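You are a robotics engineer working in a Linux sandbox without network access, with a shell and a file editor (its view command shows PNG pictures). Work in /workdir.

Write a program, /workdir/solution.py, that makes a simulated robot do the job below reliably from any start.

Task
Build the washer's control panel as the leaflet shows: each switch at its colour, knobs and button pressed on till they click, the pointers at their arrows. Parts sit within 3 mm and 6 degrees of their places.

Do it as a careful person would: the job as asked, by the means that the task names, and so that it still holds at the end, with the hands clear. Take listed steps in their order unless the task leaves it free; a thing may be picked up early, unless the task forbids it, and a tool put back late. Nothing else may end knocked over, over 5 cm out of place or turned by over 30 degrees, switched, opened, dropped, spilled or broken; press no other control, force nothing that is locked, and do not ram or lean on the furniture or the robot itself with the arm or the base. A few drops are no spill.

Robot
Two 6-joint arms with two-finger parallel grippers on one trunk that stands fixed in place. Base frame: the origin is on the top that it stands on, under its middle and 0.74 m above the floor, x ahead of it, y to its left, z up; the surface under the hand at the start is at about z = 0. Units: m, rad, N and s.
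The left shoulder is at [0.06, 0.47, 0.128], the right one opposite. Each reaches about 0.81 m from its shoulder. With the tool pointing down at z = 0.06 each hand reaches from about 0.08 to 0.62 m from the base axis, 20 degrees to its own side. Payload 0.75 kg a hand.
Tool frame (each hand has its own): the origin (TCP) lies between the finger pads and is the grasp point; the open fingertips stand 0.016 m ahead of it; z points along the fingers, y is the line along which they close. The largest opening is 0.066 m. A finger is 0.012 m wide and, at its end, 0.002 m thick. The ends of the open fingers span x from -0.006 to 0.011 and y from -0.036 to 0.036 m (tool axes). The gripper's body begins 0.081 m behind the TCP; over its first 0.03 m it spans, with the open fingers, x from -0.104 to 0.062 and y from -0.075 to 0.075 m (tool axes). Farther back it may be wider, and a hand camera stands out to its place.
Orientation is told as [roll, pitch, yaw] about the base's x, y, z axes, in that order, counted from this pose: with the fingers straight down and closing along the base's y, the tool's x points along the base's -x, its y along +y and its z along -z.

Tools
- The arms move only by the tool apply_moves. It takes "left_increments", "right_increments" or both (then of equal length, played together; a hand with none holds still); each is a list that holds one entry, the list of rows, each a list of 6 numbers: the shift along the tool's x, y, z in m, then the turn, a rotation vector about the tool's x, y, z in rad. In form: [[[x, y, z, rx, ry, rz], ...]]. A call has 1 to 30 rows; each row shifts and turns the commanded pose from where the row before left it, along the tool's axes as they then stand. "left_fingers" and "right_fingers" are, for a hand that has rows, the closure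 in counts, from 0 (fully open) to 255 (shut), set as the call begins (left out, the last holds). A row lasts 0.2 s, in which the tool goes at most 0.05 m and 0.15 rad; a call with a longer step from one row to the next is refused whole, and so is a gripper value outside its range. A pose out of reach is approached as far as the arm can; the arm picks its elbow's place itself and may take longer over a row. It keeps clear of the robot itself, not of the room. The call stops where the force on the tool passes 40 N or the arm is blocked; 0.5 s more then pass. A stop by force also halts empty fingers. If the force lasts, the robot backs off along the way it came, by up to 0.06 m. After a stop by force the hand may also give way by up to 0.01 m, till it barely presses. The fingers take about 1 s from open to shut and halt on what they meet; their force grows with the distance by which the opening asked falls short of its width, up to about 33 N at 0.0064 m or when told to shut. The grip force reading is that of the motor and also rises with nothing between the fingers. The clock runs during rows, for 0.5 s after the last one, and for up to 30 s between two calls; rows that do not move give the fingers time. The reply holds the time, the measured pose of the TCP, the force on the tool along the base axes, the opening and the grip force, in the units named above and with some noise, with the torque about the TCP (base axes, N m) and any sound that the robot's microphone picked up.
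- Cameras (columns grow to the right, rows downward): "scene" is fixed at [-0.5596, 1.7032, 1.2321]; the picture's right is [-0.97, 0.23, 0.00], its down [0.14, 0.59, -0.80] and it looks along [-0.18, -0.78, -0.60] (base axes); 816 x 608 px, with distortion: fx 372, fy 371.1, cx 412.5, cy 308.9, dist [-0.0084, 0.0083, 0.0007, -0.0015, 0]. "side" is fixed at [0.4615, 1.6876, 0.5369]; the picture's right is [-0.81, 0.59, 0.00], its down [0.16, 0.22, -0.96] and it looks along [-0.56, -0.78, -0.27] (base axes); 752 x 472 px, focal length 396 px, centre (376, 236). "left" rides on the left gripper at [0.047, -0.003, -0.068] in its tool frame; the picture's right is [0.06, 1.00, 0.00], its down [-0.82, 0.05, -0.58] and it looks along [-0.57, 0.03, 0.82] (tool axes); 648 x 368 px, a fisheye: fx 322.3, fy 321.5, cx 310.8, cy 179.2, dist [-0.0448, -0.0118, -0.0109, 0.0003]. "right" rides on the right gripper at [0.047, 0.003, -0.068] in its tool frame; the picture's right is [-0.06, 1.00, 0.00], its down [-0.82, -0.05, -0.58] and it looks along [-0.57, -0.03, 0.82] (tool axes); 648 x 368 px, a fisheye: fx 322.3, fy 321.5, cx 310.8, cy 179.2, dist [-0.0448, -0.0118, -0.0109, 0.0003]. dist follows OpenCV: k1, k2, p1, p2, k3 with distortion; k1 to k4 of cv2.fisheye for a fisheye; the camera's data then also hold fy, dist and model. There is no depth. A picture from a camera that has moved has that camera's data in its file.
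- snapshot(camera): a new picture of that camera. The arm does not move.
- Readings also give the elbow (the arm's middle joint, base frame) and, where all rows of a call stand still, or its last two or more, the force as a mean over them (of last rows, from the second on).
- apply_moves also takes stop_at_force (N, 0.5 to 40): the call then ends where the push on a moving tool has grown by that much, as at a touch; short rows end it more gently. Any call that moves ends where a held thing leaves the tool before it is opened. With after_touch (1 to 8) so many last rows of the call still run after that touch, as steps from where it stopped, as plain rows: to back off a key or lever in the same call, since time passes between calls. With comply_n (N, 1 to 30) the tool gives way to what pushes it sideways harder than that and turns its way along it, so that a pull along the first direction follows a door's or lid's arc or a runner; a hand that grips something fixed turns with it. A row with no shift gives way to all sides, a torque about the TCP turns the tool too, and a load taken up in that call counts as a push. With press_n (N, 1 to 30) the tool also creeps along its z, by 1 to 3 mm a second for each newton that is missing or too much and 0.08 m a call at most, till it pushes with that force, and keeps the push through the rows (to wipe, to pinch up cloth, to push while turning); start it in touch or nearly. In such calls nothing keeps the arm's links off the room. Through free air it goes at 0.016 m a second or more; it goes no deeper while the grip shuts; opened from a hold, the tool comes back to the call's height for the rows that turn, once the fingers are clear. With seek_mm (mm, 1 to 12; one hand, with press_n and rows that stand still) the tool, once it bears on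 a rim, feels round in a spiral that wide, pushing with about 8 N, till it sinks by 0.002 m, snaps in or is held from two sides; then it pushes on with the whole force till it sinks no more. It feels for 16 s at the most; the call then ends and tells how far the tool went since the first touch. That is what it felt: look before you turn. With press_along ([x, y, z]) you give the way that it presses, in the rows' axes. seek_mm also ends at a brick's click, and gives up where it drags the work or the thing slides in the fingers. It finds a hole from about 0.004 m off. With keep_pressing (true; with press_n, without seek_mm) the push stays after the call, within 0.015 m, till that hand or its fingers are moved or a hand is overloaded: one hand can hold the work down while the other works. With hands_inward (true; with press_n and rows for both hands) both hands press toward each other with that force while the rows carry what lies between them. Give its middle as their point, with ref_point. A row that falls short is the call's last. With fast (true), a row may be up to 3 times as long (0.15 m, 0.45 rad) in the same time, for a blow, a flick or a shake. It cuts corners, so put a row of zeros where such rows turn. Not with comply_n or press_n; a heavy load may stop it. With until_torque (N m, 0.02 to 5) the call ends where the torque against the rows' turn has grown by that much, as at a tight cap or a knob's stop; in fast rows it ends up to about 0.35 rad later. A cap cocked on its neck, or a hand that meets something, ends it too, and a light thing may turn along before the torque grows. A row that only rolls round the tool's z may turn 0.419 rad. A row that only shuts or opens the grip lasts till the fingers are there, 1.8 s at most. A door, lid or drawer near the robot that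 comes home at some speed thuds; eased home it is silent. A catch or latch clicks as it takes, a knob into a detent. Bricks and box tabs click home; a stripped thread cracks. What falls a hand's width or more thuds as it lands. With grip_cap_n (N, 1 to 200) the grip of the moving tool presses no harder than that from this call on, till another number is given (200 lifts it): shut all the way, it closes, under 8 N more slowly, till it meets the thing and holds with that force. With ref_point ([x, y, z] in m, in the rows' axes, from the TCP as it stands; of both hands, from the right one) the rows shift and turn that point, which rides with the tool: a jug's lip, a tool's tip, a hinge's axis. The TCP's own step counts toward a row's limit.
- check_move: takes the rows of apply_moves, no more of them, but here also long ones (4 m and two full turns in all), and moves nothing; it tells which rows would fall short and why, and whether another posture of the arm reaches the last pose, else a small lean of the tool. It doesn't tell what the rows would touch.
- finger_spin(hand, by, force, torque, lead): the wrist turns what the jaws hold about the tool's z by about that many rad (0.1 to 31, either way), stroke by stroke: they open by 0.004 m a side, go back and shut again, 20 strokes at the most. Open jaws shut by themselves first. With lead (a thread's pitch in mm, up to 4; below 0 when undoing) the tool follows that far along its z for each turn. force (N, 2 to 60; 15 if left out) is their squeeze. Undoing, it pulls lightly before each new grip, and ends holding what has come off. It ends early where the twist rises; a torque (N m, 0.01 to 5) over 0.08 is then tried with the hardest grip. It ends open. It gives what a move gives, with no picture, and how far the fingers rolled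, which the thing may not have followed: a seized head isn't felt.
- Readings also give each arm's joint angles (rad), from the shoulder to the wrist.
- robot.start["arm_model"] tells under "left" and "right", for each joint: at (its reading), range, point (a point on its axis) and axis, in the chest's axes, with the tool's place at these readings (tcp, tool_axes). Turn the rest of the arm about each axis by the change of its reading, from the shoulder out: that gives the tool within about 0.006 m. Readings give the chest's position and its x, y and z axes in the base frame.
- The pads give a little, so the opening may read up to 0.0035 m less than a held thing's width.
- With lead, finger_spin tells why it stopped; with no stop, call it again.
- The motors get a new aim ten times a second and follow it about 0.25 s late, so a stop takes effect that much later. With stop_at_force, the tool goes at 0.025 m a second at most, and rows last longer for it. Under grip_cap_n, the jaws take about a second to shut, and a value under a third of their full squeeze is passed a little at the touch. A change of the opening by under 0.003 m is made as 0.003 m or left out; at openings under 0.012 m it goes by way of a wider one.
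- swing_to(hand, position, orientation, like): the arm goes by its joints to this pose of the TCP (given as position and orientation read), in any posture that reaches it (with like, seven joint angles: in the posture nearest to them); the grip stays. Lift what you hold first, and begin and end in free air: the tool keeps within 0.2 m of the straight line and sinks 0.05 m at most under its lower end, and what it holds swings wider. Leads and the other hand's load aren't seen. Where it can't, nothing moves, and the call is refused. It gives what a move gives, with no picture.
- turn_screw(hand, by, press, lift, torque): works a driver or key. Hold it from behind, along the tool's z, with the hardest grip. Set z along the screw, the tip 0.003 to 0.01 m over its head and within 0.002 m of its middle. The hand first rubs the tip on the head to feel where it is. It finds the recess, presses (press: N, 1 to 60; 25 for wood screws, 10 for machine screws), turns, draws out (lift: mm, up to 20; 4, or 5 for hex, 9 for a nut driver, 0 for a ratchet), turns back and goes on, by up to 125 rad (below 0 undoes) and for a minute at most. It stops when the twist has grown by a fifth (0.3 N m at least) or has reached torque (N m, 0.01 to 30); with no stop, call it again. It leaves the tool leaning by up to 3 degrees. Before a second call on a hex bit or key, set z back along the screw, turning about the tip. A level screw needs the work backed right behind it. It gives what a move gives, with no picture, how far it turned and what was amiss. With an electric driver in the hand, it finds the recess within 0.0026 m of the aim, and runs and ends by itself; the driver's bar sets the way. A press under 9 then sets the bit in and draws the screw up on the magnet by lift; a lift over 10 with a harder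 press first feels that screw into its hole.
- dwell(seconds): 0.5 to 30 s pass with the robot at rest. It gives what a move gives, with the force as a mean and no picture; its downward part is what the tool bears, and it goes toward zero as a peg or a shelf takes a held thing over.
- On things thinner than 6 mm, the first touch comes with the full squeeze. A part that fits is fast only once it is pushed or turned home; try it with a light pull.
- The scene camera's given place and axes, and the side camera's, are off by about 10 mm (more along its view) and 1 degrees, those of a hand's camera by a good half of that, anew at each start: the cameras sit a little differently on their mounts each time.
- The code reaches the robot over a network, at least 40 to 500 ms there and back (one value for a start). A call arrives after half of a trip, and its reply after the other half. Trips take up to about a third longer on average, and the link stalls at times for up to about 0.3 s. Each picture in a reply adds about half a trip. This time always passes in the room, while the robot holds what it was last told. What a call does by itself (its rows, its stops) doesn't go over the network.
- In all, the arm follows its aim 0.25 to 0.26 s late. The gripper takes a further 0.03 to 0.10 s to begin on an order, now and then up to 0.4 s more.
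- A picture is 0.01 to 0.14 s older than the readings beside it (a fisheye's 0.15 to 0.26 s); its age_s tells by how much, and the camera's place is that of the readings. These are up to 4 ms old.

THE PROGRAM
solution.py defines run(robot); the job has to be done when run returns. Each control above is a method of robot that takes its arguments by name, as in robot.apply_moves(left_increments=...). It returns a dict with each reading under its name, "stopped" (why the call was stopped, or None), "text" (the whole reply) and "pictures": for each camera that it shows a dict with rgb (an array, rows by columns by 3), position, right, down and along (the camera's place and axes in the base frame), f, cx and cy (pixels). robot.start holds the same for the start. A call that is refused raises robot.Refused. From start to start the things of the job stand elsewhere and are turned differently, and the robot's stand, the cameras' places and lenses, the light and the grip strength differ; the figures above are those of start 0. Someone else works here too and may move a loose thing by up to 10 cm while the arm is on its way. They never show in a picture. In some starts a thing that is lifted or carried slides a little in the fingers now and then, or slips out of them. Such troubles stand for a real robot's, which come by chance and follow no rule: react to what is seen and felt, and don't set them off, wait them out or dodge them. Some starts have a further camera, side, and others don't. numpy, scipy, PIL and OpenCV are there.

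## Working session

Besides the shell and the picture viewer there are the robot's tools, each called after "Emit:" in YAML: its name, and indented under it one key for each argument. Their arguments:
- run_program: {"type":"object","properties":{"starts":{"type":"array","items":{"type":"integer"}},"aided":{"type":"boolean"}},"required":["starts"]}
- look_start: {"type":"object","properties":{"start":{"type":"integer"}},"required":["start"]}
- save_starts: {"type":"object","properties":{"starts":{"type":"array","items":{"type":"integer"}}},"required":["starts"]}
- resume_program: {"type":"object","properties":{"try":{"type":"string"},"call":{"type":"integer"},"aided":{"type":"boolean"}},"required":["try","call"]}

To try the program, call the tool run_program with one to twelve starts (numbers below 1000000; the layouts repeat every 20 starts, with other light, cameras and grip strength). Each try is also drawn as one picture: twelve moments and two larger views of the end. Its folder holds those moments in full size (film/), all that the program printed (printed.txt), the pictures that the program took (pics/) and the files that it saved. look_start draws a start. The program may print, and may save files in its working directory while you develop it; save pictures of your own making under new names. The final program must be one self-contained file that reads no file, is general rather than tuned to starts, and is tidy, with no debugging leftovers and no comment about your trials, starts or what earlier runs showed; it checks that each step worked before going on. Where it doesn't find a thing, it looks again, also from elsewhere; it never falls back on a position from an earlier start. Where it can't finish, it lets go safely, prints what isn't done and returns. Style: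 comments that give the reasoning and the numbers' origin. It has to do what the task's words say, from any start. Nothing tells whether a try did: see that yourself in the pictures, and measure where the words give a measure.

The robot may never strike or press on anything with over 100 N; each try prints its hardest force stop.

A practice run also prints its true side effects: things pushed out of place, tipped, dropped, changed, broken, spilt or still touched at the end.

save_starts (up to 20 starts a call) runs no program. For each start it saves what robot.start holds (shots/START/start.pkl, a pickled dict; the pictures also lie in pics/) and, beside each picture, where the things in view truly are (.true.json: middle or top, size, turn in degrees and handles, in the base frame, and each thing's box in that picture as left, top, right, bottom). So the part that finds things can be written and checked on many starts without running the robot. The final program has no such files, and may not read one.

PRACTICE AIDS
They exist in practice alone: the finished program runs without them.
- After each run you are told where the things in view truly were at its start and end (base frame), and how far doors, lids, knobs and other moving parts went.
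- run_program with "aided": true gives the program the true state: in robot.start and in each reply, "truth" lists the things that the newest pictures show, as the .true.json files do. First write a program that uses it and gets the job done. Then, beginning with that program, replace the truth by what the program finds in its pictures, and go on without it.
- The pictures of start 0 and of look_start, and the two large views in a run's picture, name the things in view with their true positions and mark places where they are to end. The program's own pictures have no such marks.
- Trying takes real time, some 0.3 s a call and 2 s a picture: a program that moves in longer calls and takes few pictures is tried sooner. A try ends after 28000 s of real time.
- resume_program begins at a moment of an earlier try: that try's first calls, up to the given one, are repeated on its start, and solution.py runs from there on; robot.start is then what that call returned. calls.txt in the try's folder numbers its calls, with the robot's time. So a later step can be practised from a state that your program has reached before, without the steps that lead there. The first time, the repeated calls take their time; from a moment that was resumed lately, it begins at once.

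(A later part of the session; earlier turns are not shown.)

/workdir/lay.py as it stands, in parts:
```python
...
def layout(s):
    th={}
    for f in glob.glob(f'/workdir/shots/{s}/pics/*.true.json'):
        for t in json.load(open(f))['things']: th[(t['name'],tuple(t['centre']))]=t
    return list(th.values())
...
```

```bash
cd /workdir && cat exp/log.py exp/e4.py exp/e5.py fake.py lib.py lay.py c2.py
```

```text
import pickle, time
np.set_printoptions(precision=2, suppress=True, linewidth=200)
REC = None
def note(*a):
    print('[%d %.0f]' % (len(REC.log) - 1, REC.t) if REC else '', *['%.2f' % x if isinstance(x, float) else x for x in a])
def tw(t): return np.r_[t[:3] / MM, t[3:] / DEG]


class Recorder:
    """Wraps the robot and keeps every reply."""
    def __init__(s, robot):
        global REC; REC = s
        s._robot = robot; s.start = robot.start; s.Refused = robot.Refused; s.log = []; s.tag = ''; s.t = 0; s.truth = {}
        s.rec('start', {}, robot.start)
    def rec(s, name, kw, r):
        d = {k: v for k, v in r.items() if k != 'pictures'}; s.t = r.get('time_s', s.t)
        if r.get('truth'): s.truth = r['truth']
        for line in r.get('text', '').split('\n'):
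            if 'sound' in line or 'heard' in line: note('SOUND', line)
        d['pictures'] = {c: {**{k: v for k, v in p.items() if k != 'rgb'}, 'png': cv2.imencode('.png', np.ascontiguousarray(p['rgb']))[1].tobytes()} for c, p in r.get('pictures', {}).items()}
        s.log.append(dict(name=name, kw=kw, r=d, tag=s.tag))
    def __getattr__(s, name):
        def call(**kw):
            r = getattr(s._robot, name)(**kw); s.rec('snap' if name == 'snapshot' else name, kw, r); return r
        return call
    def save(s): pickle.dump(s.log, open('log.pkl', 'wb'))


def things(name, truth=None): return [t for t in (truth or REC.truth) if name in t['name'] and 'tray' not in t['name']]
def tpose(t):
    if 'fascia' in t['name']: return frame(t['centre'], rot(Z * t['yaw'] * DEG) @ rot(-X * t['tilt'] * DEG)) @ frame([0, 0, -0.0105])
    return upright([t['centre'][0], t['centre'][1], t['foot_top_z'][0]], t['yaw'] * DEG) @ frame([0, -0.0052 if 'switch' in t['name'] else 0, 0])

def up(h): return frame([0, 0, h])
def clear_of_mast(p): return min(np.hypot(*carry(p, [[x, y, -0.1] for x in (-0.11, 0, 0.07) for y in (-0.06, 0.06)])[:, :2].T)) > 0.05
def seat_err(part, ch, x):
    t = things(part); c = things('chassis')
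    if t and c:
        g = tpose(c[0]) @ frame([x * MM, 0, 0]); t = min(t, key=lambda t: np.linalg.norm(tpose(t)[:2, 3] - g[:2, 3])); return tw(twist_between(g, tpose(t)))[[0, 1, 2, 5]], t['tilt']

def calib(h, ch):
    h.move(viewpoint(np.array([0.33, 0.25 if h.side == 'left' else -0.2, 0]), 0, 65 * DEG, 0.28)); h.tune_camera()
    c = ch.pose[:3, 3]; head = np.arctan2(*(c - h.chain.shoulder)[1::-1]); n = 0
    for az, el, d in ((0, 55, 0.27), (-50, 60, 0.2), (-120, 55, 0.18), (0, 72, 0.2), (0, 45, 0.22), (50, 60, 0.2), (120, 55, 0.18), (165, 50, 0.18)):
        p = viewpoint(c, head + az * DEG, el * DEG, d)
        if not (h.reaches(p, 0.005) and clear_of_mast(p)): continue
        h.move(p); v = h.look()
        if n < 3:
            starts = [frame([x, y, 0]) @ ch.pose for x in (-.012, 0, .012) for y in (-.012, 0, .012)]
            f = max([v.fit(ch.shape, ch.pose, 15, 5, reaches=(16, 12, 8, 5, 3, 2, 2), start=s) for s in starts], key=lambda f: f.size)
        else: f = v.fit(ch.shape, ch.pose, 5, 2)
        note('view', az, f.match, f.size)
        if f.match > 0.55:
            n += 1; h.sight(v, f, 0); h.calibrate(); ch.pose = h.tool @ inverse(h.cam_tool) @ f.pose
    note('chassis', tw(twist_between(tpose(things('chassis', REC.start['truth'])[0]), ch.pose)))

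def pick(h, part, tname, grasps, goal, width, hover):
    for _ in range(3):
        ok = [g for g in grasps if h.reaches(up(hover) @ part.pose @ g) and h.reaches(up(0.05) @ goal @ g) and clear_of_mast(goal @ g)]
        g = ok[0]
        h.closure = 0; h.move(up(hover) @ part.pose @ g); v = h.look()
        f = v.fit(part.shape, part.pose, 3, [0.5, 0.5, 4], reaches=(12, 8, 5, 3, 2, 2)); note(part.name, 'hover', f.match, f.size, tw(twist_between(part.pose, f.place)))
        if f.match > 0.5: break
        h.move(up(0.15) @ part.pose @ g); h.look(); t = min(things(tname), key=lambda t: np.linalg.norm(tpose(t)[:3, 3] - part.pose[:3, 3])); part.pose = tpose(t)
    part.pose = f.place
    h.open_to(width + 0.014)
    h.settle(part.pose @ g, 1 * MM, 1 * MM)
    v = h.look(); f = v.fit(part.shape, part.pose, 2, [0.5, 0.5, 3]); note('at grasp', f.match, f.size, tw(twist_between(part.pose, f.place)))
    grip = inverse(h.tool) @ f.place
    h.open_to(0); note('closed', h.width * 1e3, h.reply[h.side + '_gripper_force'], tw(h.error(part.pose @ g)))
    h.move(up(0.06) @ part.pose @ g, 0.012)
    v = h.look(); f = v.fit(part.shape, h.tool @ grip, 2, 3, reaches=(12, 8, 5, 3, 2, 2)); g2 = inverse(h.tool) @ f.place
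    note('held', f.match, f.size, tw(twist_between(grip, g2)), 'sigma', tw(np.sqrt(np.diag(np.linalg.inv(f.information + weights(2, 3))))))
    return g2

def align(h, part, grip, base, local, hover, others):
    h.move(up(0.06) @ base.pose @ local @ inverse(grip), 0.02)
    h.move(up(hover) @ base.pose @ local @ inverse(grip), 0.012)
    v = h.look(); f = v.fit(part.shape, h.tool @ grip, 2, 3); g2 = inverse(h.tool) @ f.place; part.pose = f.place
    note('held', f.match, f.size, tw(twist_between(grip, g2)))
    f = v.fit(base.shape, base.pose, [1, 1, 0.5], [0.15, 0.15, 0.5], others + [part]); note(base.name, f.match, f.size, tw(twist_between(base.pose, f.place))); base.pose = f.place
    return g2

def lower(h, part, grip, goal, heights, push=0):
    for z in heights:
        h.move(up(z * MM) @ goal @ inverse(grip), 0.004, push=push)
        note('  z', z, push, tw(twist_between(goal, h.tool @ grip)), np.array(h.reply[h.side + '_wrist_force']), h.width * 1e3)

def release(h, part, width):
    h.relax(); h.open_to(width + 0.010); h.move(up(0.05) @ h.tool, 0.01); h.closure = 0; h.send([], 5); return h.look()

def run(robot):
    robot = Recorder(robot); t0 = time.time()
    try: work(robot)
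    finally: robot.save(); print('real', time.time() - t0)

def work(robot):
    L, R = Hand(robot, 'left'), Hand(robot, 'right'); T0 = robot.start['truth']
    R.move(frame([0.36, -0.36, 0.2], DOWN))
    ch = Part('chassis', chassis_shape()); ch.pose = tpose(things('chassis')[0])
    calib(L, ch); seated = []
    for c, x in SLOTS.items():
        p = Part(c, switch_shape(c)); p.pose = tpose(things(c, T0)[0]); local = frame([x * MM, 0, PLATE_TOP * MM])
        turns = (0, np.pi) if x < 20 else (np.pi, 0)
        grasps = [frame([0, 0, 0.0115 + 0.016], rot(Z * a) @ DOWN) @ frame([-0.003, 0, 0]) for a in turns]
        grip = pick(L, p, c, grasps, ch.pose @ local, 0.0234, 0.047)
        grip = align(L, p, grip, ch, local, 0.02, seated); goal = ch.pose @ local
        L.settle(up(0.011) @ goal @ inverse(grip))
        lower(L, p, grip, goal, (8, 5, 2, -1)); lower(L, p, grip, goal, (-1,), 4)
        v = release(L, p, 0.0234); f = v.fit(p.shape, goal, 2, 3, [ch]); p.pose = f.place; seated.append(p)
        note('SEATED', c, f.match, tw(twist_between(goal, f.place)), 'truth', seat_err(c, ch, x))
        L.move(up(0.03) @ L.tool)
    L.move(frame([0.3, 0.36, 0.2], DOWN))
    calib(R, ch)
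    fa = Part('fascia', fascia_shape()); fa.pose = tpose(things('fascia', T0)[0]); local = frame([0, 0, WALL_TOP * MM])
    grasps = [frame([0, LIP_Y * MM, 0.005 + 0.016], rot(Z * a) @ DOWN) @ frame([-0.003, 0, 0]) for a in (0, np.pi)]
    grip = pick(R, fa, 'fascia', grasps, ch.pose @ local, 0.008, 0.05)
    R.move(up(0.03) @ R.tool, 0.01)
    grip = align(R, fa, grip, ch, local, 0.035, seated); goal = ch.pose @ local
    R.settle(up(0.021) @ goal @ inverse(grip))
    lower(R, fa, grip, goal, (17, 14, 11, 8, 5, 2, -1)); lower(R, fa, grip, goal, (-1,), 3); R.look()
    v = release(R, fa, 0.008); f = v.fit(fa.shape, goal, 2, 3); fa.pose = f.place
    note('SEATED fascia', f.match, tw(twist_between(goal, f.place)), 'truth', seat_err('fascia', ch, 0))
    small = things('small knob', T0); on = []
    for k, (c, kind, t) in enumerate((('blue', 'small knob', small[0]), ('red', 'small knob', small[1]), ('black', 'large knob', things('large', T0)[0]), ('yellow', 'small knob', small[2]), ('green', 'button', things('button', T0)[0]))):
        R.move(up(0.1 - R.tool[2, 3]) @ R.tool)
        p = Part(kind, cap_shape(kind)); p.pose = tpose(t); r, hh = CAPS[kind]; x = SLOTS[c]; local = frame([x * MM, 0, FASCIA_TOP * MM])
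        grasps = [frame([0, 0, (hh - 11) * MM + 0.016], rot(Z * a * DEG) @ DOWN) @ frame([-0.003, 0, 0]) for a in (90, -90, 45, -45, 135, -135, 0, 180)]
        grip = pick(R, p, kind, grasps, fa.pose @ local, 2 * r * MM, 0.045)
        R.move(up(0.035) @ R.tool, 0.01)
        grip = align(R, p, grip, fa, local, 0.035, on); goal = fa.pose @ local
        R.settle(up(0.017) @ goal @ inverse(grip))
        lower(R, p, grip, goal, (14, 11, 8, 5, 2))
        for push in (3, 6, 10, 14, 18, 22, 26):
            z = twist_between(goal, R.tool @ grip)[2] / MM
            lower(R, p, grip, goal, (round(z - 1, 1),), push)
            if 'click' in R.reply['text']: print(R.reply['text']); break
        R.relax(); R.look()
        v = release(R, p, 2 * r * MM); f = v.fit(p.shape, goal, 3, 3); p.pose = f.place; on.append(p)
        note('SEATED', c, f.match, tw(twist_between(goal, f.place)), 'truth', seat_err(kind, ch, x))
    R.move(frame([0.36, -0.3, 0.2], DOWN))

def run(robot):
    robot = Recorder(robot); t0 = time.time()
    try: work(robot)
    finally: robot.save(); print('real', time.time() - t0)

def work(robot):
    a = Arm(robot, 'left'); cmd = [frame(a.tool[:3, 3], DOWN)]; fing = [0]
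    def go(p, yaw, step=0.03, rest=2, tag='', **kw):
        goal = frame(p, rot(Z * yaw * DEG) @ DOWN); c = cmd[0]; rv = rotvec(goal[:3, :3] @ c[:3, :3].T)
        n = int(max(np.ceil(np.linalg.norm(goal[:3, 3] - c[:3, 3]) / step - 1e-9), np.ceil(np.linalg.norm(rv) / 0.13 - 1e-9)))
        P = [c] + [frame(c[:3, 3] + (goal[:3, 3] - c[:3, 3]) * k / n, rot(rv * k / n) @ c[:3, :3]) for k in range(1, n + 1)]
        rows = [twist_between(x, y).tolist() for x, y in zip(P, P[1:])] + [[0.] * 6] * rest
        robot.tag = tag; a.take(robot.apply_moves(left_increments=[rows], left_fingers=fing[0], **kw)); cmd[0] = goal
        robot.log[-1]['cmd'] = goal
        if a.reply['stopped']: cmd[0] = a.tool
    P = np.array([0.25, 0.0, 0.11]); go(P, -70)
    for k in range(6): go(P + [0, 0, .03], -70, .01, tag='up'); go(P, -70, .01, tag='down')
    for k in range(4): go(P + [0, 0, .03], -70, .003, tag='slowup'); go(P, -70, .003, tag='slowdown')
    for k in range(5): go(P + [0.05, 0.2, .03], 0, tag='away'); go(P, -70, tag='back')
    for k in range(5): go(P, -70, tag='still')
    rad = unit([0.19, -0.47, 0]); tan = np.cross(Z, rad)
    for name, d in (('tan', tan), ('rad', rad)):
        for k in list(range(1, 11)) + list(range(9, -6, -1)) + list(range(-4, 1)): go(P + d * k * 0.7e-3, -70, tag=name)
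    fing[0] = 255
    Q = np.array([0.42, 0.11, 0.10]); go(Q, -45, rest=5); Q[2] = 0.032; go(Q, -45, .01)
    for k in list(range(1, 22)) + list(range(18, -1, -3)): go(Q - [0, 0, k * 1.5e-3], -45, tag='touch')
    for force in (5, 12, 20):
        go(Q + [0, 0, .02], -45, .01); go(Q - [0, 0, 0.006], -45, .005, tag='before')
        go(cmd[0][:3, 3], -45, rest=6, tag='press%d' % force, press_n=force); print(a.reply['text'][-300:])
        go(cmd[0][:3, 3], -45, rest=3, tag='after')
        go(cmd[0][:3, 3] + [0, 0, .03], -45, .01, tag='lift')
        cmd[0] = frame(a.tool[:3, 3] + [0, 0, 0.008], cmd[0][:3, :3])
    go(Q + [0, 0, .02], -45, .01); go(Q, -45, .005, tag='before')
    go(Q - [0, 0, .03], -45, .002, tag='stopat', stop_at_force=5); print(a.reply['stopped'])
    go(cmd[0][:3, 3], -45, rest=3, tag='after')
    go(cmd[0][:3, 3], -45, rest=6, tag='seek', press_n=10, seek_mm=3); print(a.reply['stopped'], a.reply['text'][-300:])
    go(cmd[0][:3, 3] + [0, 0, .05], -45, .01, tag='lift')
"""A kinematic stand-in to catch slips of the pen before a run."""
import pickle,sys,json,glob,os
exec(open('/workdir/solution.py').read())
class Fake:
    class Refused(Exception): pass
    def __init__(s,st):
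        s.start=pickle.load(open(f'/workdir/shots/{st}/start.pkl','rb'))
        th={}
        for f in glob.glob(f'/workdir/shots/{st}/pics/*.true.json'):
            for t in json.load(open(f))['things']: th[(t['name'],tuple(t['centre']))]=t
        s.start['truth']=list(th.values()); s.r=dict(s.start); s.arms={h:Arm(s,h) for h in('left','right')}; s.rows=0; s.r["text"]=""
    def apply_moves(s,**kw):
        for h,a in s.arms.items():
            for r in kw.get(h+'_increments',[[]])[0]:
                assert np.linalg.norm(r[:3])<=0.05 and np.linalg.norm(r[3:])<=0.15,r
                a.command=nudged(a.command,np.array(r)); q=a.chain.refine(a.command,a.joints); s.rows+=1
                if q is None or np.any(q<a.chain.limits[:,0]) or np.any(q>a.chain.limits[:,1]): print('OUT OF REACH',h,q)
                else: a.joints=q
            s.r[h+'_position']=a.command[:3,3]; s.r[h+'_orientation']=Rotation.from_matrix(a.command[:3,:3]@DOWN).as_euler('xyz'); s.r[h+'_joint angles']=np.insert(a.joints,2,0)
        return {**s.r,'pictures':{}}
    def snapshot(s,camera): return dict(text="",pictures={camera:s.start['pictures'][camera]},truth=s.start['truth'],stopped=None)
os.chdir('/tmp')
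for st in sys.argv[1:]:
    f=Fake(int(st)); run(f); print('rows',f.rows)
import glob,pickle,json,sys,time
for f in sorted(glob.glob('/workdir/src/*.py')): exec(compile(open(f).read(),f,'exec'))
from ld import load
from mont import mont
np.set_printoptions(precision=2,suppress=True,linewidth=190)
def camT(p): return frame(p['position'],Rotation.from_matrix(np.array([p['right'],p['down'],p['along']]).T).as_matrix())
def toolT(r,h): return frame(r[h+'_position'],Rotation.from_euler('xyz',r[h+'_orientation']).as_matrix()@np.diag([-1.,1,-1]))
def truthT(t): return upright([t['centre'][0],t['centre'][1],t['foot_top_z'][0]],t['yaw']*DEG)
def tw(t): return np.r_[t[:3]/MM,t[3:]/DEG]
def draw(image,items,s=2,gamma=0.8,crop=None):
    im=cv2.resize((255*(np.clip(image.rgb,0,255)/255)**gamma).astype(np.uint8)[...,::-1],None,fx=s,fy=s,interpolation=cv2.INTER_CUBIC)
    for it in items:
        shape,pose=it[:2]; o=Outline(image,shape,pose,it[2] if len(it)>2 else ())
        if not len(o.points): continue
        off,tr=o.search(2)
        for p,t,d in zip(o.pixels,tr,off):
            cv2.circle(im,tuple((((p+0.5)*s-0.5)*16).round().astype(int)),12,(0,255,0) if t>0 and abs(d)<1 else (255,0,255),-1,cv2.LINE_AA,4)
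    if crop is not None: im=im[int(crop[1]*s):int(crop[3]*s),int(crop[0]*s):int(crop[2]*s)]
    return im
def rect(image,Tco,xr,yr,z,res):
    xs=np.arange(xr[0],xr[1],res); ys=np.arange(yr[1],yr[0],-res); A,B=np.meshgrid(xs,ys)
    uv=image.lens.pixels(carry(Tco,np.stack([A,B,np.full_like(A,z)],-1))).astype(np.float32)
    return np.clip(cv2.remap(image.rgb,uv[...,0],uv[...,1],cv2.INTER_CUBIC),0,255).astype(np.uint8)[...,::-1]
from geo import grid
def wood(rgb):
    a=rgb[::3,::3].reshape(-1,3).astype(float); a=a[a.sum(1)>150]; ch=(a[:,0]-a[:,2])/a.sum(1)
    return np.median(a[ch>np.percentile(ch,50)],0)
def bal(rgb): return np.array([1.12,1,0.81])*140/wood(rgb)
def fingers0(w):
    s=Shape()
    for side in(-1,1):
        def P(x,y,z): return np.array([x,side*(w/MM/2+y),z])
        def line(p,q,out,n):
            t=unit(q-p); eye=np.array([47,0,-68.])-p; eye=unit(eye-t*(eye@t)); o=np.cross(t,eye); o=o*np.sign(o@out)
            s.edge(p,q,eye+0.01*o,-eye+0.01*o,'black',count=n)
        line(P(-1,-.26,16),P(9,-.26,16),Z,10)
        line(P(-.93,0,16),P(-18.3,4.63,-34),-side*Y,30)
        p,q=P(9.26,2.25,16),P(19.44,23.1,-34); line(p,p+0.7*(q-p),X+side*Y+Z,25)
    return s.done()
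def fingerbody0(w):
    s=Shape()
    for side in(-1,1):
        f=lambda pts: [[x,side*(w/MM/2+y),z] for x,y,z in pts]
        s.solid(f([(-1,-.3,16),(9.3,-.3,16),(9.3,2.3,16),(-1,2.3,16),(-30,7.5,-68),(18,5,-40),(20,24,-36),(10,45,-75),(-30,45,-75)]))
        s.solid(f([(x,y,z) for y in(4,26) for x,z in((10,-36),(21,-39),(25,-44),(25,-52),(20,-60),(10,-75))]))
    return s.done()
def calib(p,r,h):
    T=inverse(camT(p))@toolT(r,h); im=Image(p,bal(p['rgb'])); sh=fingers0(r[h+'_gripper_width'])
    fits=[Fit(im,sh,nudged(T,np.r_[dx,dy,0,0,0,0]*MM),T,weights(4.5,0.5),(24,16,8,4,2,2)) for dx in(-5,0,5) for dy in(-5,0,5)]
    return T,max(fits,key=lambda f:f.size).pose
def loadimgs(run):
    P,L=load(run); C={}
    for p in P:
        h=p['cam']
        if h not in('left','right'): continue
        if h not in C: C[h]=calib(p,p['r'],h)+(bal(p['rgb']),)
        T0,T1,b=C[h]; b=b*np.mean(bal(p['rgb'])/b)
        im=Image(p,b); im.screens=[(T1,fingerbody0(p['r'][h+'_gripper_width']),0.001)]
        im.tool=camT(p)@T0; im.cam_tool=T1; im.base_cam=im.tool@inverse(T1); im.p=p; im.tag=p['tag']; im.h=h
        p['im']=im
    return [p['im'] for p in P if 'im' in p],L

def revive(d):
    p=dict(d['p']); p['rgb']=cv2.imdecode(np.frombuffer(p['png'],np.uint8),1)
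    im=Image(p,np.array([1.12,1,0.81])*140/d['wood']); im.__dict__.update(d)
    im.screens=[(d['cam_tool'],fingerbody0(p['r'][d['h']+'_gripper_width']),0.001)]
    return im
import json,glob,cv2,numpy as np
def layout(s):
    th={}
    for f in glob.glob(f'/workdir/shots/{s}/pics/*.true.json'):
        for t in json.load(open(f))['things']: th[(t['name'],tuple(t['centre']))]=t
    return list(th.values())
S=330
def px(p): return (int((0.58-p[1])*S),int((0.62-p[0])*S))
def box(im,c,size,yaw,col,th=1):
    a=np.radians(yaw);R=np.array([[np.cos(a),-np.sin(a)],[np.sin(a),np.cos(a)]])
    cv2.polylines(im,[np.array([px(np.array(c[:2])+R@(np.array(k)*size[:2])/2) for k in((1,1),(1,-1),(-1,-1),(-1,1))])],True,col,th,cv2.LINE_AA)
def top(s):
    im=np.full((int(0.68*S),int(1.18*S),3),255,np.uint8)
    for sg in(-1,1): cv2.circle(im,px((0.06,sg*0.47)),int(0.56*S),(200,200,255),1)
    cv2.circle(im,px((0,0)),int(.05*S),(0,0,0),1)
    for t in layout(s):
        n=t['name']
        col={'b':(255,0,0),'r':(0,0,255),'y':(0,200,200),'g':(0,160,0),'s':(120,120,120),'l':(60,60,60),'p':(150,0,150)}[n[0]] if 'tray' not in n and 'black' not in n else (0,0,0)
        if 'tape' in n: continue
        box(im,t['centre'],np.array(t['size']),t['yaw'],col)
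    cv2.putText(im,str(s),(3,14),0,0.5,(0,0,0),1); cv2.rectangle(im,(0,0),im.shape[1::-1],(0,0,0))
    return im
if __name__=='__main__':
    ims=[top(s) for s in range(20)]
    cv2.imwrite('v/a.png',np.vstack([np.hstack(ims[i:i+4]) for i in range(0,20,4)]))
from lib import *
from fa1 import ftruth
class R0:
    def __init__(s,start): s.start=start
SH={'panel chassis':chassis_shape(),'printed fascia':fascia_shape(),'small knob':cap_shape('small knob'),'large knob':cap_shape('large knob'),'start button':cap_shape('button'),**{c+' switch':switch_shape(c) for c in SLOTS}}
def tpose(t):
    if 'fascia' in t['name']: return ftruth(t)
    return truthT(t)@frame([0,-0.0052 if 'switch' in t['name'] else 0,0])
if __name__=='__main__':
    ALL=pickle.load(open('c1.pkl','rb')); OUT={}
    for st in ALL:
        L=pickle.load(open(f'runs/004_start{st}/log.pkl','rb')); A={h:Arm(R0(L[0]['r']),h) for h in('left','right')}; S=[]
        for d in ALL[st]:
            if d['tag'] in('wall','') or d['tag'].startswith('fing'): continue
            im=revive(d); q=A[d['h']].chain.refine(camT(d['p'])@d['given'],d['joints'])
            for t in d['truth']:
                if t['name'] not in SH: continue
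                P=inverse(im.base_cam)@tpose(t)
                if np.linalg.norm(P[:3,3])>(0.4 if 'chassis' in t['name'] else 0.33): continue
                f=Fit(im,SH[t['name']],P,P,weights([4,4,3],[1,1,2]),(8,5,3,2,2))
                if f.match>0.6 and f.size>35: S.append(dict(h=d['h'],q=d['joints'],T=f.pose,I=f.information,name=t['name'],key=(t['name'],tuple(t['centre'])),t=tpose(t),tag=d['tag'],m=d['cam_tool'],match=f.match,size=f.size,dq=q-d['joints']))
        OUT[st]=(S,L[0]['r']); print(st,len(S),np.abs([s['dq'] for s in S]).mean(0)*1e3)
    pickle.dump(OUT,open('c2.pkl','wb'))
```

```bash
cd /workdir && cat c1.py ch1.py; cat shots/0/pics/*left*.true.json | head -120; ls runs runs/006_start16 ; df -h . | tail -1
```

```text
from lib import *
from ch3 import chassis as chassis3
from ch1 import masks
_,v3=pickle.load(open('ch3.pkl','rb'))
class R0:
    def __init__(s,start): s.start=start
def wood2(im):
    px=np.stack(np.meshgrid(np.arange(5,648,8),np.arange(5,368,8)),-1).reshape(-1,2).astype(float)
    ok=im.clear(im.lens.rays(px)*0.3); a=im.sample(px[ok]); ch=(a[:,0]-a[:,2])/(a.sum(1)+30)
    return np.median(a[ch>np.percentile(ch,40)],0)
def prep(run):
    P,L=load(run); A={h:Arm(R0(L[0]['r']),h) for h in('left','right')}; C={}; out=[]
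    for p in P:
        h=p['cam']
        if h not in A: continue
        if h not in C: C[h]=calib(p,p['r'],h)
        T0,T1=C[h]; scr=[(T1,fingerbody0(p['r'][h+'_gripper_width']),0.001)]
        im=Image(p); im.screens=scr; w=wood2(im)
        im=Image(p,np.array([1.12,1,0.81])*140/w); im.screens=scr; im.wood=w
        A[h].take(p['r']); im.joints=A[h].joints; im.arm=A[h]; im.cam_tool=T1; im.given=T0; im.base_cam=A[h].tool@inverse(T1); im.p=p; im.tag=p['tag']; im.h=h; im.truth=p['truth']; im.run=run
        out.append(im)
    return out,A,L
COL=['blue','red','black','yellow','green']
def coarse(im):
    xs=dict(zip(COL,[v3['x%d'%i] for i in range(5)])); pts=[]
    for c,m in masks(im).items():
        n,lab,st,cen=cv2.connectedComponentsWithStats(m.astype(np.uint8))
        for i in range(1,n):
            if st[i,4]<40: continue
            r=im.base_cam[:3,:3]@im.lens.rays(cen[i]); o=im.base_cam[:3,3]
            if r[2]>-0.2: continue
            pts.append((c,o+r*(0.004-o[2])/r[2]))
    out=[]
    for c1,p1 in pts:
        for c2,p2 in pts:
            d=(xs[c2]-xs[c1])*MM
            if d>0 and abs(np.linalg.norm(p2-p1)/d-1)<0.3:
                k=d/np.linalg.norm(p2-p1); o=im.base_cam[:3,3]
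                yaw=np.arctan2(*(p2-p1)[1::-1]); out.append(upright(o+k*((p1+p2)/2-o),yaw)@frame(-np.array([(xs[c1]+xs[c2])/2,-31,4])*MM))
    return out
def calibrate(arm,S,mount,pose,z=0):
    def unpack(x):
        arm.offsets=x[:6]*DEG; arm.sag=np.r_[0,x[6:8],0,0,0]*DEG/0.3
        return nudged(mount,x[8:14]*[MM,MM,MM,DEG,DEG,DEG]),nudged(pose,np.r_[x[14:17]*MM,0,0,x[17]*DEG])
    def res(x,raw=False):
        m,p=unpack(x); E=[twist_between(T,m@inverse(arm.pose_at(q))@p) for q,T,W in S]
        if raw: return np.array([tw(e) for e in E])
        return np.concatenate([W@e for e,(q,T,W) in zip(E,S)]+[x[:6]/[1.5,1,1,4,4,4],x[6:8]/1,x[8:14]/[.4,.4,.7,.4,.4,.4],x[14:]/[1,1,3,0.5]])
    r=least_squares(res,np.zeros(18)); return r.x,res(r.x,True),unpack(r.x)
if __name__=='__main__':
    sh=chassis3(v3); ALL={}
    for st in(1,3,6,16):
        I,A,L=prep(f'004_start{st}'); t=truthT([t for t in L[0]['r']['truth'] if t['name']=='panel chassis'][0])
        for h in A:
            S=[];ms=[]
            for im in I:
                if im.h!=h or im.tag=='wall': continue
                c=[inverse(im.base_cam)@T for T in coarse(im) if np.linalg.norm(T[:3,3]-t[:3,3])<0.08]
                if not c: ms.append(0); continue
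                f=max([Fit(im,sh,T,T,weights(15,5),(12,8,5,3,2,2)) for T in c[:6]],key=lambda f:f.size); ms.append(f.match)
                if f.match>0.55 and f.size>80:
                    cov=np.linalg.inv(f.information+weights(30,10))+np.linalg.inv(weights(0.3,0.1)); S.append((im.joints,f.pose,np.linalg.cholesky(np.linalg.inv(cov)).T)); im.ch=f.pose; m0=im.cam_tool
            x,E,(m,p)=calibrate(A[h],S,m0,t)
            print(st,h,len(S),'match',np.array(ms)[:10],'\n  off',x[:6],'sag',x[6:8],'mount',x[8:14],'ch',x[14:],'res',np.sqrt((E**2).mean(0)))
            for im in I:
                if im.h==h: im.base_cam=A[h].pose_at(im.joints)@inverse(m); im.mount=m; im.chassis=p
        ALL[st]=[{k:(v if k!='p' else {a:b for a,b in v.items() if a!='rgb'}) for k,v in vars(im).items() if k not in('arm','rgb','smooth','lens','screens')} for im in I]; del I
    pickle.dump(ALL,open('c1.pkl','wb'))
from lib import *
COL=['blue','red','black','yellow','green']
names='x0 x1 x3 x4 hw hwg y0 y1 z0 wy0 wy1 wx wz py ph phg pd pz'.split()
v0=dict(x0=-104,x1=-54,x3=54,x4=99,hw=14,hwg=10,y0=-41,y1=-23,z0=4,wy0=-42,wy1=42,wx=128,wz=28,py=0,ph=17,phg=13,pd=16,pz=12,hy=46,hy0=-46,xa=-131,xb=-120,xc=120,xd=131)
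def chassis(v,walls=True):
    s=Shape(); xs=[v['x0'],v['x1'],0,v['x3'],v['x4']]
    for c,x in zip(COL,xs):
        h=v['hwg'] if c=='green' else v['hw']
        s.mark([(x-h,v['y0']),(x+h,v['y0']),(x+h,v['y1']),(x-h,v['y1'])],v['z0'],c,count=10)
    for sg in(-1,1):
        y=v['hy'] if sg>0 else v['hy0']; s.edge((-116,y,v['z0']),(116,y,v['z0']),Z,sg*Y,'grey',count=60)
        if walls: s.box((v['xa'] if sg<0 else v['xc'],v['wy0'],v['z0']),(v['xb'] if sg<0 else v['xd'],v['wy1'],v['wz']),'grey',foot=False,count=12)
    for c,x in zip(COL,xs):
        h=v['phg'] if c=='green' else v['ph']
        s.block((x-h,v['py']-v['pd'],v['z0']),(x+h,v['py']+v['pd'],v['pz']))
    return s.done()
def masks(im):
    s=im.smooth; R,G,B=s[...,0],s[...,1],s[...,2]; L=s.mean(2)+15
    return dict(red=(R-G)/L>0.55,green=((G-R)/L>0.3)&((G-B)/L>0.2),blue=((B-R)/L>0.5)&((B-G)/L>0.3),yellow=((G-B)/L>0.55)&((R-G)/L<0.55))
def coarse(im,v):
    xs=dict(zip(COL,[v['x0'],v['x1'],0,v['x3'],v['x4']])); pts=[]
    for c,m in masks(im).items():
        n,lab,st,cen=cv2.connectedComponentsWithStats(m.astype(np.uint8))
        for i in range(1,n):
            if st[i,4]<60: continue
            r=im.base_cam[:3,:3]@im.lens.rays(cen[i]); o=im.base_cam[:3,3]
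            if r[2]>-0.2: continue
            pts.append((c,o+r*(0.004-o[2])/r[2]))
    out=[]
    for c1,p1 in pts:
        for c2,p2 in pts:
            d=(xs[c2]-xs[c1])*MM
            if d>0 and abs(np.linalg.norm(p2-p1)/d-1)<0.25:
                yaw=np.arctan2(*(p2-p1)[1::-1]); T=upright((p1+p2)/2,yaw)@frame(-np.array([(xs[c1]+xs[c2])/2,-32,4])*MM); out.append(T)
    return out
if __name__=='__main__':
    data=[]
    sh=chassis(v0,False)
    for st in(0,4,9):
        I,L=loadimgs(f'003_start{st}'); t=truthT([t for t in L[0]['r']['truth'] if t['name']=='panel chassis'][0])
        for im in I[2:]:
            c=[inverse(im.base_cam)@T for T in coarse(im,v0) if np.linalg.norm(T[:3,3]-t[:3,3])<0.05]
            if not c: print('none',st,im.tag); continue
            f=max([Fit(im,sh,T,T,weights(15,5),(12,8,5,3,2,2)) for T in c[:4]],key=lambda f:f.size)
            data.append(dict(im=im,T=f.pose,st=st,m=f.match,t=t))
        print(st,np.array([d['m'] for d in data if d['st']==st]))
    pickle.dump(data,open('ch1.pkl','wb'))
    d=[d for d in data if d['st']==4 and d['im'].tag=='view']
    mont([draw(d[i]['im'],[(chassis(v0),d[i]['T'])],1.1) for i in(0,4,9,13)],'v/a.png',2,1,rot=False)
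{"time_s": 0.0, "things": [{"name": "panel chassis", "centre": [0.234, 0.089, 0.021], "size": [0.276, 0.092, 0.042], "yaw": -87.0, "tilt": 0, "foot_top_z": [0.0, 0.042], "box": [66, -99, 461, 35]}, {"name": "blue switch", "centre": [0.39, 0.447, 0.026], "size": [0.028, 0.034, 0.043], "yaw": -83.0, "tilt": 0, "foot_top_z": [0.004, 0.047], "box": [538, 123, 568, 153]}, {"name": "red switch", "centre": [0.334, 0.395, 0.026], "size": [0.028, 0.034, 0.043], "yaw": 27.0, "tilt": 0, "foot_top_z": [0.004, 0.047], "box": [521, 74, 555, 116]}, {"name": "black switch", "centre": [0.388, 0.326, 0.026], "size": [0.028, 0.034, 0.043], "yaw": -87.0, "tilt": 0, "foot_top_z": [0.004, 0.047], "box": [466, 106, 503, 140]}, {"name": "yellow switch", "centre": [0.22, 0.364, 0.026], "size": [0.028, 0.034, 0.043], "yaw": -4.0, "tilt": 0, "foot_top_z": [0.004, 0.047], "box": [507, -37, 562, 17]}, {"name": "green switch", "centre": [0.297, 0.314, 0.026], "size": [0.02, 0.034, 0.043], "yaw": -122.0, "tilt": 0, "foot_top_z": [0.004, 0.047], "box": [471, 18, 520, 64]}, {"name": "printed fascia", "centre": [0.39, -0.3, 0.025], "size": [0.28, 0.084, 0.021], "yaw": 165.0, "tilt": 0, "foot_top_z": [0.014, 0.035], "handles": [[0.38, -0.338, 0.027]], "box": [-18, -14, 66, 182]}, {"name": "small knob", "centre": [0.229, -0.193, 0.014], "size": [0.029, 0.029, 0.02], "yaw": 173.0, "tilt": 0, "foot_top_z": [0.004, 0.024], "box": [16, -34, 59, 21]}, {"name": "small knob", "centre": [0.253, -0.138, 0.014], "size": [0.029, 0.029, 0.02], "yaw": -132.0, "tilt": 0, "foot_top_z": [0.004, 0.024], "box": [38, -28, 81, 21]}, {"name": "large knob", "centre": [0.308, -0.17, 0.014], "size": [0.037, 0.037, 0.02], "yaw": -77.0, "tilt": 0, "foot_top_z": [0.004, 0.024], "box": [24, 21, 63, 71]}, {"name": "small knob", "centre":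 [0.361, -0.179, 0.014], "size": [0.029, 0.029, 0.02], "yaw": 86.0, "tilt": 0, "foot_top_z": [0.004, 0.024], "box": [29, 70, 56, 105]}, {"name": "start button", "centre": [0.42, -0.174, 0.012], "size": [0.022, 0.022, 0.016], "yaw": -92.0, "tilt": 0, "foot_top_z": [0.004, 0.02], "box": [44, 118, 62, 142]}, {"name": "beige knob tray", "centre": [0.306, -0.215, 0.007], "size": [0.25, 0.31, 0.014], "yaw": -92.0, "tilt": 0, "foot_top_z": [0.0, 0.014], "box": [-18, -130, 194, 168]}, {"name": "panel leaflet", "centre": [0.592, 0.09, 0.133], "size": [0.42, 0.193, 0.265], "yaw": -90.0, "tilt": 0, "foot_top_z": [0.0, 0.265], "box": [54, 185, 482, 445]}, {"name": "beige switch tray", "centre": [0.324, 0.387, 0.006], "size": [0.25, 0.31, 0.012], "yaw": -91.0, "tilt": 0, "foot_top_z": [0.0, 0.012], "box": [375, -104, 634, 192]}]}runs:
002_start0
003_start0
003_start4
003_start9
004_start1
004_start16
004_start3
004_start6
005_start16
005_start36
005_start56
006_start16
006_start36

runs/006_start16:
calls.txt
film
film.png
log.pkl
pics
printed.txt
solution.py
/dev/vda        252G  2.2G   80G   3% /
```

View /workdir/start0/pics/000_scene.png

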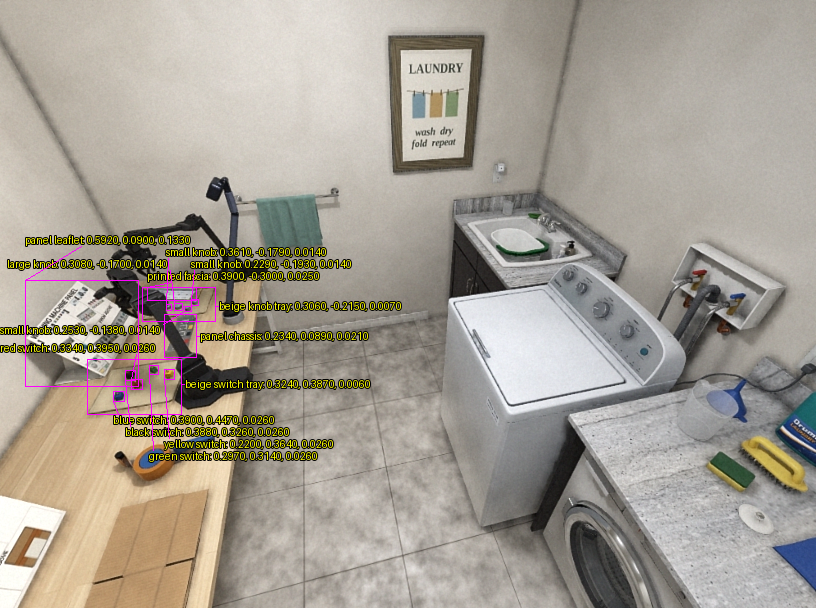

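View /workdir/start0/pics/000_left.png

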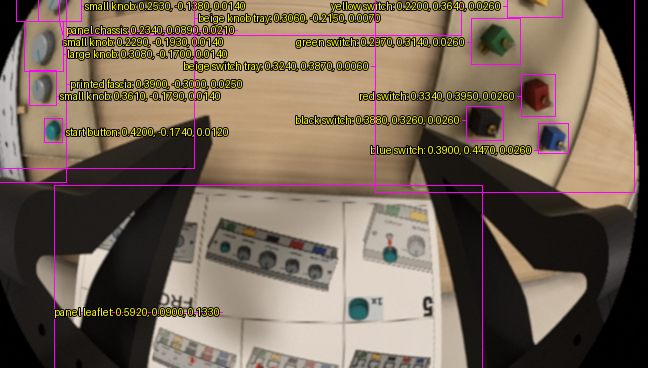

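```bash
cd /workdir && python3 lay.py && python3 - <<'E'
import lay,numpy as np
for s in range(20):
    L=lay.layout(s); d={}
    for t in L: d.setdefault(t['name'],[]).append(t)
    f=lambda n:' '.join('(%.2f,%.2f,%d)'%(*t['centre'][:2],t['yaw']) for t in d.get(n,[]))
    print(s,'ch',f('panel chassis'),'fa',f('printed fascia'),'ktray',f('beige knob tray'),'stray',f('beige switch tray'),'leaf',f('panel leaflet'), [k for k in d if 'switch' not in k and 'knob' not in k and k not in('panel chassis','printed fascia','panel leaflet','start button')])
E
```

```text
0 ch (0.23,0.09,-87) fa (0.39,-0.30,165) ktray (0.31,-0.21,-92) stray (0.32,0.39,-91) leaf (0.59,0.09,-90) []
1 ch (0.35,0.04,167) fa (0.45,-0.36,-149) ktray (0.38,-0.27,-90) stray (0.36,0.34,-91) leaf (0.64,0.04,-90) []
2 ch (0.30,-0.07,4) fa (0.33,-0.38,0) ktray (0.33,-0.32,-90) stray (0.33,0.29,-90) leaf (0.59,-0.01,-90) []
3 ch (0.23,0.12,16) fa (0.27,-0.33,-174) ktray (0.33,-0.21,-90) stray (0.33,0.40,-90) leaf (0.59,0.09,-90) []
4 ch (0.26,0.15,12) fa (0.33,-0.28,0) ktray (0.33,-0.21,-90) stray (0.33,0.40,-90) leaf (0.59,0.09,-90) []
5 ch (0.24,0.11,-157) fa (0.43,-0.32,0) ktray (0.31,-0.23,-88) stray (0.32,0.39,-93) leaf (0.59,0.09,-90) []
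6 ch (0.34,-0.00,-94) fa (0.40,-0.46,-3) ktray (0.36,-0.34,-94) stray (0.37,0.30,-87) leaf (0.64,-0.01,-90) []
7 ch (0.30,-0.03,180) fa (0.33,-0.41,22) ktray (0.38,-0.27,-90) stray (0.37,0.36,-90) leaf (0.64,0.04,-90) []
8 ch (0.28,0.07,-147) fa (0.38,-0.33,-13) ktray (0.33,-0.21,-90) stray (0.33,0.40,-90) leaf (0.60,0.10,-91) []
9 ch (0.29,0.10,-40) fa (0.39,-0.31,17) ktray (0.33,-0.21,-90) stray (0.33,0.40,-90) leaf (0.59,0.09,-90) []
10 ch (0.30,0.06,12) fa (0.32,-0.31,14) ktray (0.33,-0.21,-90) stray (0.32,0.39,-93) leaf (0.59,0.09,-90) []
11 ch (0.34,0.08,-45) fa (0.32,-0.28,4) ktray (0.31,-0.21,-86) stray (0.33,0.40,-90) leaf (0.59,0.09,-90) []
12 ch (0.31,0.05,27) fa (0.32,-0.28,-1) ktray (0.32,-0.21,-91) stray (0.33,0.40,-90) leaf (0.59,0.09,-90) []
13 ch (0.36,0.11,-24) fa (0.38,-0.28,0) ktray (0.38,-0.21,-90) stray (0.37,0.39,-87) leaf (0.65,0.09,-90) []
14 ch (0.35,0.11,129) fa (0.28,-0.34,162) ktray (0.33,-0.21,-90) stray (0.33,0.40,-91) leaf (0.59,0.09,-90) []
15 ch (0.37,0.16,19) fa (0.42,-0.34,-180) ktray (0.38,-0.21,-90) stray (0.38,0.40,-90) leaf (0.64,0.09,-90) []
16 ch (0.23,0.02,-12) fa (0.41,-0.43,-154) ktray (0.33,-0.33,-89) stray (0.31,0.29,-86) leaf (0.59,-0.01,-90) []
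17 ch (0.23,0.13,6) fa (0.34,-0.32,36) ktray (0.33,-0.21,-90) stray (0.32,0.41,-93) leaf (0.60,0.11,-91) []
18 ch (0.25,0.03,119) fa (0.29,-0.35,167) ktray (0.33,-0.27,-90) stray (0.33,0.34,-90) leaf (0.59,0.04,-90) []
19 ch (0.30,0.14,-13) fa (0.40,-0.31,158) ktray (0.33,-0.21,-90) stray (0.33,0.40,-90) leaf (0.60,0.08,-90) []
```

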